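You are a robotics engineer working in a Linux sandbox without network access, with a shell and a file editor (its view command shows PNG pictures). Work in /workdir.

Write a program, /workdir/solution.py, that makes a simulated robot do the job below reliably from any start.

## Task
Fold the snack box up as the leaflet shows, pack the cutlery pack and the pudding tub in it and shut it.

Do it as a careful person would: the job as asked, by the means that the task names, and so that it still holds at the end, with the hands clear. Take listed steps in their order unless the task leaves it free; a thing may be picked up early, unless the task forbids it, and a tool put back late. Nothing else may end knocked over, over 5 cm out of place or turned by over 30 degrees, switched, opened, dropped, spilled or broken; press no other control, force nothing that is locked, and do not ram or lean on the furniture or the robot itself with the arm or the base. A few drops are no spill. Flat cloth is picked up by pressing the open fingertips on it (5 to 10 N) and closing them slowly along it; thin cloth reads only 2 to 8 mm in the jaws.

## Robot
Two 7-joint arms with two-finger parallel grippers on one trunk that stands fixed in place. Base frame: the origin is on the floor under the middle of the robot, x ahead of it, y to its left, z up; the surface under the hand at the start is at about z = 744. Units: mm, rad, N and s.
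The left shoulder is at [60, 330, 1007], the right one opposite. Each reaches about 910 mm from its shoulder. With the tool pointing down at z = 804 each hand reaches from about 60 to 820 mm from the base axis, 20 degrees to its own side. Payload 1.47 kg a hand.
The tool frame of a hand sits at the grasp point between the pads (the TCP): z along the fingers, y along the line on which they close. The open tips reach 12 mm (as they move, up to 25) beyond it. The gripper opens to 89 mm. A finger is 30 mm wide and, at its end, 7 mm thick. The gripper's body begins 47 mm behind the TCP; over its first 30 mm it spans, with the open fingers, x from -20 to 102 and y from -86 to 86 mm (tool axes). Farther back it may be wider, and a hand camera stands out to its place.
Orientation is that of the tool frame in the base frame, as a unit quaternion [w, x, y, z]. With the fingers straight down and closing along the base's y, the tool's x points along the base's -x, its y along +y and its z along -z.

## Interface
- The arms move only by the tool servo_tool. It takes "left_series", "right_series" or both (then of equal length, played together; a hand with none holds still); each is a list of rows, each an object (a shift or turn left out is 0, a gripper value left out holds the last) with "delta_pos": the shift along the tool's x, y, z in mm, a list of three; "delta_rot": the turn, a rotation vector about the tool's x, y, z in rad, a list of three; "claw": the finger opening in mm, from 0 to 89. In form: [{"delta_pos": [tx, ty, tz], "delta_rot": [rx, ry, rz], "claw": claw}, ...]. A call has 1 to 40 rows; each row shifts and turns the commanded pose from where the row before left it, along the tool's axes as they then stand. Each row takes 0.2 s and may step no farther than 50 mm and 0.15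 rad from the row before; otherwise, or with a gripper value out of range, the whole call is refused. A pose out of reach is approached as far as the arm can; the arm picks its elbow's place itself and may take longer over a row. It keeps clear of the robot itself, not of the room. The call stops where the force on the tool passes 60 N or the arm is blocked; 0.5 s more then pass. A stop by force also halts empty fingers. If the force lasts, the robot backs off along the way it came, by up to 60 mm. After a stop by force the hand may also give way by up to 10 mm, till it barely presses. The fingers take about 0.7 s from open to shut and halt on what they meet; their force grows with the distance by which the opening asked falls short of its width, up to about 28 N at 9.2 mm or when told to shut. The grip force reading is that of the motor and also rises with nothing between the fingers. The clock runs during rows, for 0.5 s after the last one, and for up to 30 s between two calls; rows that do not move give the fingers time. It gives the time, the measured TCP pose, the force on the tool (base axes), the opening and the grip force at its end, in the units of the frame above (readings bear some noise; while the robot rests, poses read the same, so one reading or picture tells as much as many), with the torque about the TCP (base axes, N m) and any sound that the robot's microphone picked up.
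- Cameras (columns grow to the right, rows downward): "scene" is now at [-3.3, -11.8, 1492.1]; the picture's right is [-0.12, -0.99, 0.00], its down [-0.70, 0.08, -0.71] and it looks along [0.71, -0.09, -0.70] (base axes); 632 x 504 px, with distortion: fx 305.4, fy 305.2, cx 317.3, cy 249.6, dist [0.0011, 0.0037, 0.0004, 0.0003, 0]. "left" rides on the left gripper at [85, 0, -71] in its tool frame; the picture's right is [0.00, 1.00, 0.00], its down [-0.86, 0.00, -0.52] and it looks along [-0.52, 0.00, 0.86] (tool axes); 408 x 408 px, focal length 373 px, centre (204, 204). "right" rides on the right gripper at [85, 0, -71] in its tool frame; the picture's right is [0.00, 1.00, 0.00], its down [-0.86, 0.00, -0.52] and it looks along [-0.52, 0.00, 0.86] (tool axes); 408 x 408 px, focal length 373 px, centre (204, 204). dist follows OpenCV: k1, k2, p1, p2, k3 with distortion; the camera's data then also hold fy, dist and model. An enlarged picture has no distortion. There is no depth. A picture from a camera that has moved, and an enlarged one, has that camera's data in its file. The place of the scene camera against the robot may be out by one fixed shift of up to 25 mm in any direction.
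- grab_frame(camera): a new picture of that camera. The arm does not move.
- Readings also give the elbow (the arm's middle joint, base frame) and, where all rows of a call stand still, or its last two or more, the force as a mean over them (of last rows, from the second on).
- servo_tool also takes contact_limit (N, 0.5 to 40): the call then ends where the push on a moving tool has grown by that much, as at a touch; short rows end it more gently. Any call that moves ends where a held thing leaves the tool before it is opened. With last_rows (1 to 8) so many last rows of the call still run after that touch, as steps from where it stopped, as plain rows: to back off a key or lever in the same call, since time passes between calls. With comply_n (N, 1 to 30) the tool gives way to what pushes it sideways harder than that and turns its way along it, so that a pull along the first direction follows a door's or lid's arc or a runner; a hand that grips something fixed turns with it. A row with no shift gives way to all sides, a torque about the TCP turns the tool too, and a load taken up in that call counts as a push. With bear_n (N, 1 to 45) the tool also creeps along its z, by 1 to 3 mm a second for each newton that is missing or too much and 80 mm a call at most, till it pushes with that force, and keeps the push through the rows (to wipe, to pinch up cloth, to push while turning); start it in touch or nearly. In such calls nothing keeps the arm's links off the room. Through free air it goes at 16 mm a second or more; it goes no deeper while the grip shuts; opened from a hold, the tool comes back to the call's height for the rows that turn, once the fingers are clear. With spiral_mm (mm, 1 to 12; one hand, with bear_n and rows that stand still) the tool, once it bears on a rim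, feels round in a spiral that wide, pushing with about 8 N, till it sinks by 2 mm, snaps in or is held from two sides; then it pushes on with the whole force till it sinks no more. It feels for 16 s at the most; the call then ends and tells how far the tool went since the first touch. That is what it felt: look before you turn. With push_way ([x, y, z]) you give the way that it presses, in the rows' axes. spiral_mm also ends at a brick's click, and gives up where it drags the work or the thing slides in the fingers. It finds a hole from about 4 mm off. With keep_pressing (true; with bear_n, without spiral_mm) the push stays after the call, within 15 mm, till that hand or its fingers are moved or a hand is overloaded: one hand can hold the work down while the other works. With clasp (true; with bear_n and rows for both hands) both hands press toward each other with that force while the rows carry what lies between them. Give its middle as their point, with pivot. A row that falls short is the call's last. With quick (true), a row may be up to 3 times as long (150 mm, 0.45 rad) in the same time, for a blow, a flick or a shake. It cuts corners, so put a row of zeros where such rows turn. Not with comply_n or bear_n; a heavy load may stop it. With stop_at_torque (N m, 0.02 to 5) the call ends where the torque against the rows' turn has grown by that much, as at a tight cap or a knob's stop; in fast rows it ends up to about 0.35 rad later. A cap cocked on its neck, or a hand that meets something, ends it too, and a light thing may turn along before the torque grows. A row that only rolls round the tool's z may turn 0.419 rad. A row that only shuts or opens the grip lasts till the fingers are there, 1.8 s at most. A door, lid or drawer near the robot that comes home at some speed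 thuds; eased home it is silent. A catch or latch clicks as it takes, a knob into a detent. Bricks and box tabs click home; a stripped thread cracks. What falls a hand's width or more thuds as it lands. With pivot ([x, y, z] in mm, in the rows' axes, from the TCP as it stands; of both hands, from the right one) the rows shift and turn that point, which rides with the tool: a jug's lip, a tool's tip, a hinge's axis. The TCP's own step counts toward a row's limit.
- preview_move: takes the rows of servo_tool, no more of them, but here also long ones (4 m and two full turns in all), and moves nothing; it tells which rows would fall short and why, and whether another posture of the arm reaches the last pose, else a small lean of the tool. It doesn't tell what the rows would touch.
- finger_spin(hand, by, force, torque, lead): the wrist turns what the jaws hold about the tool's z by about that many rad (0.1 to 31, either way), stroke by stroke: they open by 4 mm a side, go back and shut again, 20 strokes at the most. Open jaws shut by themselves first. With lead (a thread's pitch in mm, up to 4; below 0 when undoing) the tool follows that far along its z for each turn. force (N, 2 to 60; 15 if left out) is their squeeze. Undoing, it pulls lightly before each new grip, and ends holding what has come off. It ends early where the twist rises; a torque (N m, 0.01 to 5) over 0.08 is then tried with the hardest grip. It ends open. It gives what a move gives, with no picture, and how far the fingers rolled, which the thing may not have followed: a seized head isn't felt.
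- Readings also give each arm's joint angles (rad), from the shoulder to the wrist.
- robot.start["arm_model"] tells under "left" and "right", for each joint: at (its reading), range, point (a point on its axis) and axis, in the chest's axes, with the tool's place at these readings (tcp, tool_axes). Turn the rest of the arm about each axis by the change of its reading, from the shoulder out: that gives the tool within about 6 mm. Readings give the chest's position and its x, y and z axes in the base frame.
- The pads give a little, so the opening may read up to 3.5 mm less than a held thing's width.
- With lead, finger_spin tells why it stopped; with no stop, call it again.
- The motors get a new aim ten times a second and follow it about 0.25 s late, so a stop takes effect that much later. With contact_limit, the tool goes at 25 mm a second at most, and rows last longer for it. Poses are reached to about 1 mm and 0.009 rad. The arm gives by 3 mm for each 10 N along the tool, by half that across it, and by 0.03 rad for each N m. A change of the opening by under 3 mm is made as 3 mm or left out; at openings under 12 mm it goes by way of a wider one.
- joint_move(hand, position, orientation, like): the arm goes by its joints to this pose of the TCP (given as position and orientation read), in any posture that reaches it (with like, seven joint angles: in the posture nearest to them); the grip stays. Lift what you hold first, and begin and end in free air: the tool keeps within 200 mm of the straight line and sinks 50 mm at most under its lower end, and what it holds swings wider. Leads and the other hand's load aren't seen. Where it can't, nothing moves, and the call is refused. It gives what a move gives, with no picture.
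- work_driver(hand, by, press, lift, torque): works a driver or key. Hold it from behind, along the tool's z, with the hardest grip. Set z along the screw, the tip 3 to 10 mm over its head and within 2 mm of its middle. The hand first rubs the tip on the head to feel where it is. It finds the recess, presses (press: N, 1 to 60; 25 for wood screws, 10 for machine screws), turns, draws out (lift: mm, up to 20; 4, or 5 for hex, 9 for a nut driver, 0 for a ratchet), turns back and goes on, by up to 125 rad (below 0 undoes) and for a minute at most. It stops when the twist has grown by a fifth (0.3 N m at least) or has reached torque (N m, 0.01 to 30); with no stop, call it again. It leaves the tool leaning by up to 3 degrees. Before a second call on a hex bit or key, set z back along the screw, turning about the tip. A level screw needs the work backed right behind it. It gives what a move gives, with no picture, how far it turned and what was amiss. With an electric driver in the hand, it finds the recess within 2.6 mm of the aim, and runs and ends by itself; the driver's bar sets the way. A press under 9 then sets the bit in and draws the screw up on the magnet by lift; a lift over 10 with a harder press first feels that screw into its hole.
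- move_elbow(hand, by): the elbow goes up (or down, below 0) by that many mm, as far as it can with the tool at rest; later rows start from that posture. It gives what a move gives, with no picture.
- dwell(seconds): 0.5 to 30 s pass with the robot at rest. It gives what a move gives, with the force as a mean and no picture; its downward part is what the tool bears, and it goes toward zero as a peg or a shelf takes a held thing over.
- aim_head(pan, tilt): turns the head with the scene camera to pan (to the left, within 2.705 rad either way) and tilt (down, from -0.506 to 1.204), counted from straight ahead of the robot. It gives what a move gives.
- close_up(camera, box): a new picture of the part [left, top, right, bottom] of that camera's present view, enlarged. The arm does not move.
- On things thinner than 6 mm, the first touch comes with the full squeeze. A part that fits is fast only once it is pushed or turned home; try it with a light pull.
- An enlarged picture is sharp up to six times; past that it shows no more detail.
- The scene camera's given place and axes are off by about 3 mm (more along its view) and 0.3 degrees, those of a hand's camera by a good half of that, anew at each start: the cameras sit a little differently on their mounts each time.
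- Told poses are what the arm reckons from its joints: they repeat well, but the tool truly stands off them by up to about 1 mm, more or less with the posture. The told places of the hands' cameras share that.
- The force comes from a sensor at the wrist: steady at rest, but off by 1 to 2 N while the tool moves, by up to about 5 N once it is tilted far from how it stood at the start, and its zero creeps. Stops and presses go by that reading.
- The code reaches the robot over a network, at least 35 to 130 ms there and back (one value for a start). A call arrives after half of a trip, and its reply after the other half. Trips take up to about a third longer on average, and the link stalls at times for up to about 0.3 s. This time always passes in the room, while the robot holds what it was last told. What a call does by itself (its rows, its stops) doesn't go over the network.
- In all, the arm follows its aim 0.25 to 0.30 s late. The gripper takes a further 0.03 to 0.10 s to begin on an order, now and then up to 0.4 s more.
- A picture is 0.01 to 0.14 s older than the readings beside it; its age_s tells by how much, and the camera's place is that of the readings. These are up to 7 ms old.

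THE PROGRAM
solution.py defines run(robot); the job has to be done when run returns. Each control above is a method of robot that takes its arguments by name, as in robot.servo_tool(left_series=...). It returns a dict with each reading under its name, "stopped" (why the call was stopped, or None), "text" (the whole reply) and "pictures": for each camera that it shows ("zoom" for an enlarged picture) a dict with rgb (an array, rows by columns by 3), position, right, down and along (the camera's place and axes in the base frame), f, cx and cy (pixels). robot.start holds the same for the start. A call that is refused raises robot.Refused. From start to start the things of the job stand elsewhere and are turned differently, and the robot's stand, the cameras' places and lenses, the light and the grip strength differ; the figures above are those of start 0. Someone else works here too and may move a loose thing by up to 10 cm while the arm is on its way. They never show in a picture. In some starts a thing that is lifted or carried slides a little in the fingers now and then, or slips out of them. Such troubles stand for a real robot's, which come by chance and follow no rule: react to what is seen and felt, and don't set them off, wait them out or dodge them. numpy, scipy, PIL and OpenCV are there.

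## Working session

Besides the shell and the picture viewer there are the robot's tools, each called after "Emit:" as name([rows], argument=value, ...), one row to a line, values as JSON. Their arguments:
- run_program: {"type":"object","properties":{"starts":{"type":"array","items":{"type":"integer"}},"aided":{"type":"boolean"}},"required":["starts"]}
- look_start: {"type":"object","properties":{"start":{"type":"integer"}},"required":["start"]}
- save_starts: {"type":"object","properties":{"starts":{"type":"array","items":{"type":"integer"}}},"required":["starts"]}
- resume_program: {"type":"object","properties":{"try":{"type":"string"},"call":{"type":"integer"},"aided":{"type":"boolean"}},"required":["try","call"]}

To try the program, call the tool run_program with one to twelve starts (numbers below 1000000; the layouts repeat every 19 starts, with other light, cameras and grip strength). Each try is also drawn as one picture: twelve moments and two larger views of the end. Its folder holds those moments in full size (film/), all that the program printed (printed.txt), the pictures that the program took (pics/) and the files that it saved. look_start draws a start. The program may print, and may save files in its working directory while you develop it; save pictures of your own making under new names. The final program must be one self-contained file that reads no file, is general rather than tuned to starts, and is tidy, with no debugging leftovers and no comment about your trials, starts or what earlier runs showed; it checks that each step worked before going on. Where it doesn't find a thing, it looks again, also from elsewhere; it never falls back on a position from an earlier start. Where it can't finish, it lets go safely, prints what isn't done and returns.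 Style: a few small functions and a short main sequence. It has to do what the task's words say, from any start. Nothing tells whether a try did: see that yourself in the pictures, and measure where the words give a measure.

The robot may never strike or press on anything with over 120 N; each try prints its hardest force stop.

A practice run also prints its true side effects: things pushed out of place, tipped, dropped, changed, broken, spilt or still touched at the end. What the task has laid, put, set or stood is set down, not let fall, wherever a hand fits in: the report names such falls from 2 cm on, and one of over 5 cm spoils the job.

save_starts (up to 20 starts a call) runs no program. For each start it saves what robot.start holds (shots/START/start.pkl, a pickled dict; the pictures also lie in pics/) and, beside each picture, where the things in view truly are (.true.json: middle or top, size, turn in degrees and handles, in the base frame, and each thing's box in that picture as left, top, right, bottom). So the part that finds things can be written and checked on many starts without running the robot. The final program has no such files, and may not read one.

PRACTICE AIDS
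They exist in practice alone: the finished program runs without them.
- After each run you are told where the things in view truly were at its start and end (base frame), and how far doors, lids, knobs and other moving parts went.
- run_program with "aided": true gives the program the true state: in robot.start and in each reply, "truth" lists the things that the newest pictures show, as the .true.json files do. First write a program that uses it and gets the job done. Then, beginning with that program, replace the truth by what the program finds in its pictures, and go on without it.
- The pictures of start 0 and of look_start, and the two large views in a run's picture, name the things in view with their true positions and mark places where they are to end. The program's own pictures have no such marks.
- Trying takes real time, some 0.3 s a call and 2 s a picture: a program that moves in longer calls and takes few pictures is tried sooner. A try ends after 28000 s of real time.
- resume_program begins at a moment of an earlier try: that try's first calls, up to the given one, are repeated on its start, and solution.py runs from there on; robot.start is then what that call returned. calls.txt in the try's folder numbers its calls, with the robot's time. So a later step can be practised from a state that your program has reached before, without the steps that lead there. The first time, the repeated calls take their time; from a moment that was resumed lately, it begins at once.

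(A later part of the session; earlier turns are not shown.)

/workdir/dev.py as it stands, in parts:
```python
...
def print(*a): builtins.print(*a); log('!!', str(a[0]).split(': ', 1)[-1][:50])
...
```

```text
truly, at the end (base frame, mm): snack box middle [610.0, -115.0, 751.0], turned -91.0 degrees; cutlery pack middle [642.0, -118.0, 760.0], turned -92.0 degrees; snack box inside top [614.0, -115.0, 752.0], turned -91.0 degrees; pudding tub middle [599.0, -114.0, 770.0], turned -124.0 degrees; snack box right wall top middle [608.0, -213.0, 813.0], turned to 88.5 degrees (shut 90.0, open 0.0); snack box left wall top middle [612.0, -16.0, 813.0], turned to 88.7 degrees (shut 90.0, open 0.0); snack box right outer wall middle [608.0, -216.0, 782.0], turned to 89.6 degrees (shut 90.0, open 0.0); snack box right inner wall middle [608.0, -210.0, 782.0], turned to 90.8 degrees (shut 90.0, open 0.0); snack box right lid wing middle [608.0, -205.0, 787.0], turned to 94.7 degrees (shut 90.0, open 0.0); snack box left outer wall middle [612.0, -14.0, 782.0], turned to 89.6 degrees (shut 90.0, open 0.0); snack box left inner wall middle [612.0, -19.0, 782.0], turned to 90.6 degrees (shut 90.0, open 0.0); snack box left lid wing middle [612.0, -24.0, 787.0], turned to 94.0 degrees (shut 90.0, open 0.0); white kitchen board middle [679.0, 405.0, 754.0], turned -115.0 degrees; snack box lid middle [610.0, -115.0, 811.0], turned to 91.2 degrees (shut 90.0, open 0.0); snack box front wall middle [551.0, -113.0, 781.0], turned to 89.4 degrees (shut 90.0, open 0.0); snack box tuck flap middle [553.0, -113.0, 780.0], turned to 88.4 degrees (shut 90.0, open 0.0)
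truly, parts that move: snack box front wall turns from 90 (shut) to 0 (open) degrees: 0 at the start, 0 to 140.2 on the way, 89.4 at the end; snack box right front ear turns from 90 (shut) to 0 (open) degrees: -0 at the start, -5 to 157 on the way, 89.5 at the end; snack box right outer wall turns from 90 (shut) to 0 (open) degrees: 0 at the start, 0 to 90.5 on the way, 89.6 at the end; snack box right wall top turns from 90 (shut) to 0 (open) degrees: 0 at the start, 0 to 103.5 on the way, 88.5 at the end; snack box left front ear turns from 90 (shut) to 0 (open) degrees: -0 at the start, -5 to 159.6 on the way, 89.5 at the end; snack box right inner wall turns from 90 (shut) to 0 (open) degrees: 0 at the start, 0 to 106.7 on the way, 90.8 at the end; snack box back wall turns from 90 (shut) to 0 (open) degrees: -0 at the start, -0 to 94.4 on the way, 90.9 at the end; snack box left outer wall turns from 90 (shut) to 0 (open) degrees: -0 at the start, -1.5 to 90.6 on the way, 89.6 at the end
The snack box is folded, packed and shut.

start 206: the program ran to its end; ended at 1069 s after 486 calls; force stops 0; side effects: none; picture: runs/136_start206/film.png
truly, at the start (base frame, mm): snack box middle [620.0, -347.0, 744.0], turned -43.0 degrees; cutlery pack middle [705.0, 94.0, 760.0], turned -96.0 degrees; snack box inside top [623.0, -344.0, 745.0], turned -43.0 degrees; pudding tub middle [771.0, -26.0, 769.0], turned 176.0 degrees; snack box left front ear middle [469.0, -327.0, 744.0], turned to -0.0 degrees (shut 90.0, open 0.0); snack box front wall middle [559.0, -413.0, 744.0], turned to 0.0 degrees (shut 90.0, open 0.0); snack box left outer wall middle [523.0, -258.0, 744.0], turned to -0.0 degrees (shut 90.0, open 0.0); snack box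 left wall top middle [498.0, -235.0, 744.0], turned to -0.0 degrees (shut 90.0, open 0.0); snack box left inner wall middle [474.0, -213.0, 744.0], turned to -0.0 degrees (shut 90.0, open 0.0); snack box right front ear middle [652.0, -496.0, 744.0], turned to -0.0 degrees (shut 90.0, open 0.0); snack box left back ear middle [588.0, -198.0, 744.0], turned to 0.0 degrees (shut 90.0, open 0.0); snack box back wall middle [681.0, -281.0, 744.0], turned to -0.0 degrees (shut 90.0, open 0.0); snack box right outer wall middle [717.0, -437.0, 744.0], turned to -0.0 degrees (shut 90.0, open 0.0); snack box left lid wing middle [656.0, -137.0, 744.0], turned to 0.0 degrees (shut 90.0, open 0.0); snack box right wall top middle [741.0, -459.0, 744.0], turned to -0.0 degrees (shut 90.0, open 0.0); white kitchen board middle [742.0, 56.0, 747.0], turned 176.0 degrees
truly, at the end (base frame, mm): snack box middle [562.0, -250.0, 744.0], turned -95.0 degrees; cutlery pack middle [599.0, -256.0, 754.0], turned -93.0 degrees; snack box inside top [566.0, -250.0, 745.0], turned -95.0 degrees; pudding tub middle [557.0, -251.0, 763.0], turned -162.0 degrees; snack box left wall top middle [570.0, -152.0, 806.0], turned to 88.5 degrees (shut 90.0, open 0.0); snack box right wall top middle [554.0, -349.0, 806.0], turned to 88.7 degrees (shut 90.0, open 0.0); snack box left outer wall middle [571.0, -149.0, 775.0], turned to 89.6 degrees (shut 90.0, open 0.0); snack box left front ear middle [538.0, -149.0, 774.0], turned to 89.5 degrees (shut 90.0, open 0.0); snack box right outer wall middle [554.0, -351.0, 775.0], turned to 89.6 degrees (shut 90.0, open 0.0); snack box left lid wing middle [569.0, -160.0, 781.0], turned to 95.5 degrees (shut 90.0, open 0.0); snack box right inner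 wall middle [554.0, -346.0, 776.0], turned to 90.6 degrees (shut 90.0, open 0.0); snack box right lid wing middle [554.0, -340.0, 781.0], turned to 95.1 degrees (shut 90.0, open 0.0); white kitchen board middle [742.0, 56.0, 747.0], turned 176.0 degrees; snack box lid middle [562.0, -250.0, 804.0], turned to 90.9 degrees (shut 90.0, open 0.0); snack box front wall middle [504.0, -245.0, 775.0], turned to 89.3 degrees (shut 90.0, open 0.0); snack box tuck flap middle [506.0, -245.0, 774.0], turned to 88.7 degrees (shut 90.0, open 0.0)
truly, parts that move: snack box left front ear turns from 90 (shut) to 0 (open) degrees: -0 at the start, -12 to 160.4 on the way, 89.5 at the end; snack box front wall turns from 90 (shut) to 0 (open) degrees: 0 at the start, 0 to 143.8 on the way, 89.3 at the end; snack box left outer wall turns from 90 (shut) to 0 (open) degrees: -0 at the start, -1.2 to 90.6 on the way, 89.6 at the end; snack box left wall top turns from 90 (shut) to 0 (open) degrees: -0 at the start, -0.4 to 103.2 on the way, 88.5 at the end; snack box left inner wall turns from 90 (shut) to 0 (open) degrees: -0 at the start, -0.2 to 105.7 on the way, 90.9 at the end; snack box right front ear turns from 90 (shut) to 0 (open) degrees: -0 at the start, -12 to 160.8 on the way, 89.5 at the end; snack box left back ear turns from 90 (shut) to 0 (open) degrees: 0 at the start, -12.9 to 155.6 on the way, 89.5 at the end; snack box back wall turns from 90 (shut) to 0 (open) degrees: -0 at the start, -0 to 92.3 on the way, 91.1 at the end
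The snack box is folded, packed and shut.

start 207: the program ran to its end; ended at 1036 s after 485 calls; force stops 0; side effects: none; picture: runs/136_start207/film.png
truly, at the start (base frame, mm): snack box middle [595.0, -288.0, 747.0], turned -127.0 degrees; cutlery pack middle [758.0, 41.0, 762.0], turned 59.0 degrees; snack box inside top [598.0, -291.0, 748.0], turned -127.0 degrees; pudding tub middle [747.0, 178.0, 772.0], turned -29.0 degrees; snack box right front ear middle [450.0, -335.0, 747.0], turned to -0.0 degrees (shut 90.0, open 0.0); snack box front wall middle [523.0, -235.0, 747.0], turned to 0.0 degrees (shut 90.0, open 0.0); snack box right outer wall middle [516.0, -394.0, 747.0], turned to -0.0 degrees (shut 90.0, open 0.0); snack box right wall top middle [496.0, -421.0, 747.0], turned to 0.0 degrees (shut 90.0, open 0.0); snack box right inner wall middle [476.0, -447.0, 747.0], turned to 0.0 degrees (shut 90.0, open 0.0); snack box left front ear middle [598.0, -136.0, 747.0], turned to -0.0 degrees (shut 90.0, open 0.0); snack box right back ear middle [591.0, -440.0, 747.0], turned to 0.0 degrees (shut 90.0, open 0.0); snack box left outer wall middle [673.0, -182.0, 747.0], turned to -0.0 degrees (shut 90.0, open 0.0); snack box back wall middle [666.0, -342.0, 747.0], turned to -0.0 degrees (shut 90.0, open 0.0)
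truly, at the end (base frame, mm): snack box middle [550.0, -262.0, 747.0], turned -94.0 degrees; cutlery pack middle [590.0, -268.0, 756.0], turned -93.0 degrees; snack box inside top [554.0, -263.0, 748.0], turned -94.0 degrees; pudding tub middle [548.0, -263.0, 766.0], turned -20.0 degrees; snack box right wall top middle [543.0, -361.0, 809.0], turned to 88.5 degrees (shut 90.0, open 0.0); snack box left wall top middle [557.0, -164.0, 809.0], turned to 88.8 degrees (shut 90.0, open 0.0); snack box right outer wall middle [543.0, -363.0, 778.0], turned to 89.6 degrees (shut 90.0, open 0.0); snack box left front ear middle [524.0, -162.0, 776.0], turned to 89.5 degrees (shut 90.0, open 0.0); snack box left outer wall middle [557.0, -162.0, 778.0], turned to 89.6 degrees (shut 90.0, open 0.0); snack box right inner wall middle [544.0, -358.0, 778.0], turned to 90.9 degrees (shut 90.0, open 0.0); snack box right lid wing middle [543.0, -352.0, 783.0], turned to 95.3 degrees (shut 90.0, open 0.0); snack box left lid wing middle [556.0, -172.0, 783.0], turned to 95.4 degrees (shut 90.0, open 0.0); white kitchen board middle [739.0, 91.0, 750.0], turned -29.0 degrees; snack box lid middle [550.0, -262.0, 807.0], turned to 91.0 degrees (shut 90.0, open 0.0); snack box front wall middle [492.0, -258.0, 777.0], turned to 89.4 degrees (shut 90.0, open 0.0); snack box tuck flap middle [494.0, -258.0, 777.0], turned to 88.6 degrees (shut 90.0, open 0.0)
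truly, parts that move: snack box right front ear turns from 90 (shut) to 0 (open) degrees: -0 at the start, -14.7 to 153.6 on the way, 89.5 at the end; snack box front wall turns from 90 (shut) to 0 (open) degrees: 0 at the start, 0 to 145.2 on the way, 89.4 at the end; snack box right outer wall turns from 90 (shut) to 0 (open) degrees: -0 at the start, -0 to 90.4 on the way, 89.6 at the end; snack box right wall top turns from 90 (shut) to 0 (open) degrees: 0 at the start, 0 to 103.7 on the way, 88.5 at the end; snack box right inner wall turns from 90 (shut) to 0 (open) degrees: 0 at the start, 0 to 107.1 on the way, 90.9 at the end; snack box left front ear turns from 90 (shut) to 0 (open) degrees: -0 at the start, -14.7 to 161.1 on the way, 89.5 at the end; snack box right back ear turns from 90 (shut) to 0 (open) degrees: 0 at the start, -1.3 to 152.8 on the way, 89.5 at the end; snack box left outer wall turns from 90 (shut) to 0 (open) degrees: -0 at the start, -1.6 to 90.6 on the way, 89.6 at the end
The snack box is folded, packed and shut.

start 208: the program ran to its end; ended at 1091 s after 523 calls; force stops 0; side effects: none; picture: runs/136_start208/film.png
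truly, at the start (base frame, mm): snack box middle [558.0, -193.0, 742.0], turned -101.0 degrees; cutlery pack middle [705.0, 44.0, 759.0], turned -7.0 degrees; snack box inside top [562.0, -194.0, 743.0], turned -101.0 degrees; pudding tub middle [826.0, 109.0, 768.0], turned -95.0 degrees; snack box front wall middle [470.0, -176.0, 742.0], turned to -0.0 degrees (shut 90.0, open 0.0); snack box right front ear middle [448.0, -298.0, 742.0], turned to -0.0 degrees (shut 90.0, open 0.0); snack box left inner wall middle [595.0, 2.0, 742.0], turned to -0.1 degrees (shut 90.0, open 0.0); white kitchen board middle [743.0, 81.0, 746.0], turned -95.0 degrees; snack box left wall top middle [589.0, -30.0, 742.0], turned to -0.2 degrees (shut 90.0, open 0.0); snack box right outer wall middle [533.0, -322.0, 742.0], turned to 0.0 degrees (shut 90.0, open 0.0); snack box right wall top middle [527.0, -355.0, 742.0], turned to -0.0 degrees (shut 90.0, open 0.0); snack box left front ear middle [495.0, -54.0, 742.0], turned to 0.0 degrees (shut 90.0, open 0.0); snack box left outer wall middle [583.0, -63.0, 742.0], turned to 0.1 degrees (shut 90.0, open 0.0); snack box right inner wall middle [520.0, -387.0, 742.0], turned to -0.0 degrees (shut 90.0, open 0.0); snack box back wall middle [646.0, -210.0, 742.0], turned to 0.0 degrees (shut 90.0, open 0.0); snack box right back ear middle [621.0, -332.0, 742.0], turned to 0.0 degrees (shut 90.0, open 0.0)
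truly, at the end (base frame, mm): snack box middle [528.0, -237.0, 742.0], turned -99.0 degrees; cutlery pack middle [565.0, -245.0, 751.0], turned -97.0 degrees; snack box inside top [532.0, -237.0, 743.0], turned -99.0 degrees; pudding tub middle [524.0, -235.0, 761.0], turned -91.0 degrees; snack box right wall top middle [513.0, -334.0, 804.0], turned to 88.4 degrees (shut 90.0, open 0.0); snack box left wall top middle [544.0, -139.0, 804.0], turned to 88.4 degrees (shut 90.0, open 0.0); snack box right outer wall middle [513.0, -336.0, 773.0], turned to 89.6 degrees (shut 90.0, open 0.0); snack box left outer wall middle [544.0, -137.0, 773.0], turned to 89.6 degrees (shut 90.0, open 0.0); snack box right inner wall middle [513.0, -331.0, 774.0], turned to 90.9 degrees (shut 90.0, open 0.0); snack box left front ear middle [511.0, -134.0, 772.0], turned to 89.7 degrees (shut 90.0, open 0.0); snack box right lid wing middle [514.0, -326.0, 779.0], turned to 95.8 degrees (shut 90.0, open 0.0); snack box left lid wing middle [542.0, -147.0, 779.0], turned to 94.5 degrees (shut 90.0, open 0.0); white kitchen board middle [732.0, 87.0, 745.0], turned -99.0 degrees; snack box lid middle [528.0, -237.0, 802.0], turned to 91.0 degrees (shut 90.0, open 0.0); snack box front wall middle [470.0, -228.0, 773.0], turned to 89.4 degrees (shut 90.0, open 0.0); snack box tuck flap middle [472.0, -228.0, 772.0], turned to 88.6 degrees (shut 90.0, open 0.0)
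truly, parts that move: snack box front wall turns from 90 (shut) to 0 (open) degrees: -0 at the start, -0 to 144.9 on the way, 89.4 at the end; snack box right front ear turns from 90 (shut) to 0 (open) degrees: -0 at the start, -14.2 to 160 on the way, 89.6 at the end; snack box left inner wall turns from 90 (shut) to 0 (open) degrees: -0.1 at the start, -0.3 to 106.4 on the way, 90.9 at the end; snack box left wall top turns from 90 (shut) to 0 (open) degrees: -0.2 at the start, -0.7 to 103.2 on the way, 88.4 at the end; snack box right outer wall turns from 90 (shut) to 0 (open) degrees: 0 at the start, 0 to 90.6 on the way, 89.6 at the end; snack box right wall top turns from 90 (shut) to 0 (open) degrees: -0 at the start, -0 to 103.3 on the way, 88.4 at the end; snack box left front ear turns from 90 (shut) to 0 (open) degrees: 0 at the start, -14.2 to 160.3 on the way, 89.7 at the end; snack box left outer wall turns from 90 (shut) to 0 (open) degrees: 0.1 at the start, -1 to 90.5 on the way, 89.6 at the end
The snack box is folded, packed and shut.

start 209: the program ran to its end; ended at 1075 s after 485 calls; force stops 0; side effects: none; picture: runs/136_start209/film.png
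truly, at the start (base frame, mm): snack box middle [567.0, -161.0, 745.0], turned -94.0 degrees; cutlery pack middle [766.0, 165.0, 762.0], turned -161.0 degrees; snack box inside top [571.0, -162.0, 746.0], turned -94.0 degrees; pudding tub middle [685.0, 54.0, 772.0], turned 111.0 degrees; snack box right front ear middle [469.0, -279.0, 746.0], turned to -0.0 degrees (shut 90.0, open 0.0); snack box front wall middle [478.0, -154.0, 746.0], turned to -0.0 degrees (shut 90.0, open 0.0); snack box right outer wall middle [556.0, -293.0, 745.0], turned to 0.0 degrees (shut 90.0, open 0.0); snack box right wall top middle [554.0, -326.0, 746.0], turned to -0.0 degrees (shut 90.0, open 0.0); snack box left front ear middle [489.0, -31.0, 746.0], turned to -0.0 degrees (shut 90.0, open 0.0); snack box left inner wall middle [582.0, 36.0, 745.0], turned to 0.0 degrees (shut 90.0, open 0.0); snack box right inner wall middle [551.0, -359.0, 746.0], turned to -0.0 degrees (shut 90.0, open 0.0); snack box left wall top middle [580.0, 3.0, 745.0], turned to -0.1 degrees (shut 90.0, open 0.0); snack box left outer wall middle [577.0, -30.0, 745.0], turned to -0.0 degrees (shut 90.0, open 0.0); snack box right back ear middle [645.0, -292.0, 745.0], turned to 0.0 degrees (shut 90.0, open 0.0); snack box back wall middle [656.0, -168.0, 745.0], turned to 0.1 degrees (shut 90.0, open 0.0); snack box left back ear middle [664.0, -44.0, 745.0], turned to 0.0 degrees (shut 90.0, open 0.0)
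truly, at the end (base frame, mm): snack box middle [533.0, -220.0, 745.0], turned -100.0 degrees; cutlery pack middle [569.0, -223.0, 755.0], turned 83.0 degrees; snack box inside top [537.0, -221.0, 746.0], turned -100.0 degrees; pudding tub middle [526.0, -220.0, 764.0], turned 125.0 degrees; snack box right wall top middle [516.0, -317.0, 807.0], turned to 88.5 degrees (shut 90.0, open 0.0); snack box left wall top middle [550.0, -123.0, 807.0], turned to 88.4 degrees (shut 90.0, open 0.0); snack box right outer wall middle [516.0, -320.0, 777.0], turned to 89.6 degrees (shut 90.0, open 0.0); snack box left front ear middle [517.0, -117.0, 775.0], turned to 89.6 degrees (shut 90.0, open 0.0); snack box left outer wall middle [550.0, -120.0, 777.0], turned to 89.6 degrees (shut 90.0, open 0.0); snack box right inner wall middle [517.0, -315.0, 777.0], turned to 90.8 degrees (shut 90.0, open 0.0); snack box left inner wall middle [549.0, -126.0, 777.0], turned to 90.9 degrees (shut 90.0, open 0.0); snack box right lid wing middle [517.0, -309.0, 782.0], turned to 94.9 degrees (shut 90.0, open 0.0); snack box left lid wing middle [547.0, -131.0, 782.0], turned to 95.3 degrees (shut 90.0, open 0.0); white kitchen board middle [749.0, 115.0, 748.0], turned 111.0 degrees; snack box lid middle [533.0, -220.0, 805.0], turned to 90.9 degrees (shut 90.0, open 0.0); snack box front wall middle [475.0, -210.0, 776.0], turned to 89.3 degrees (shut 90.0, open 0.0)
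truly, parts that move: snack box right front ear turns from 90 (shut) to 0 (open) degrees: -0 at the start, -21.8 to 158.9 on the way, 89.6 at the end; snack box front wall turns from 90 (shut) to 0 (open) degrees: -0 at the start, -0 to 147.1 on the way, 89.3 at the end; snack box right outer wall turns from 90 (shut) to 0 (open) degrees: 0 at the start, 0 to 90.6 on the way, 89.6 at the end; snack box right wall top turns from 90 (shut) to 0 (open) degrees: -0 at the start, -0 to 103.6 on the way, 88.5 at the end; snack box left front ear turns from 90 (shut) to 0 (open) degrees: -0 at the start, -21.8 to 159.8 on the way, 89.6 at the end; snack box left inner wall turns from 90 (shut) to 0 (open) degrees: 0 at the start, 0 to 105.5 on the way, 90.9 at the end; snack box right inner wall turns from 90 (shut) to 0 (open) degrees: -0 at the start, -0 to 105.6 on the way, 90.8 at the end; snack box left wall top turns from 90 (shut) to 0 (open) degrees: -0.1 at the start, -0.3 to 102.3 on the way, 88.4 at the end
The snack box is folded, packed and shut.
```

```bash
cd /workdir; cp solution.py final136.py; ls runs/136_start200/film; ls *.png | head -40; python3 - <<'EOF'
from PIL import Image
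print(Image.open('runs/136_start203/film.png').size)
EOF
```

```text
00_0s.png
01_24s.png
02_56s.png
03_94s.png
04_139s.png
05_204s.png
06_338s.png
07_478s.png
08_629s.png
09_740s.png
10_872s.png
11_1017s.png
m.png
m0.png
m1.png
(1280, 1000)
```

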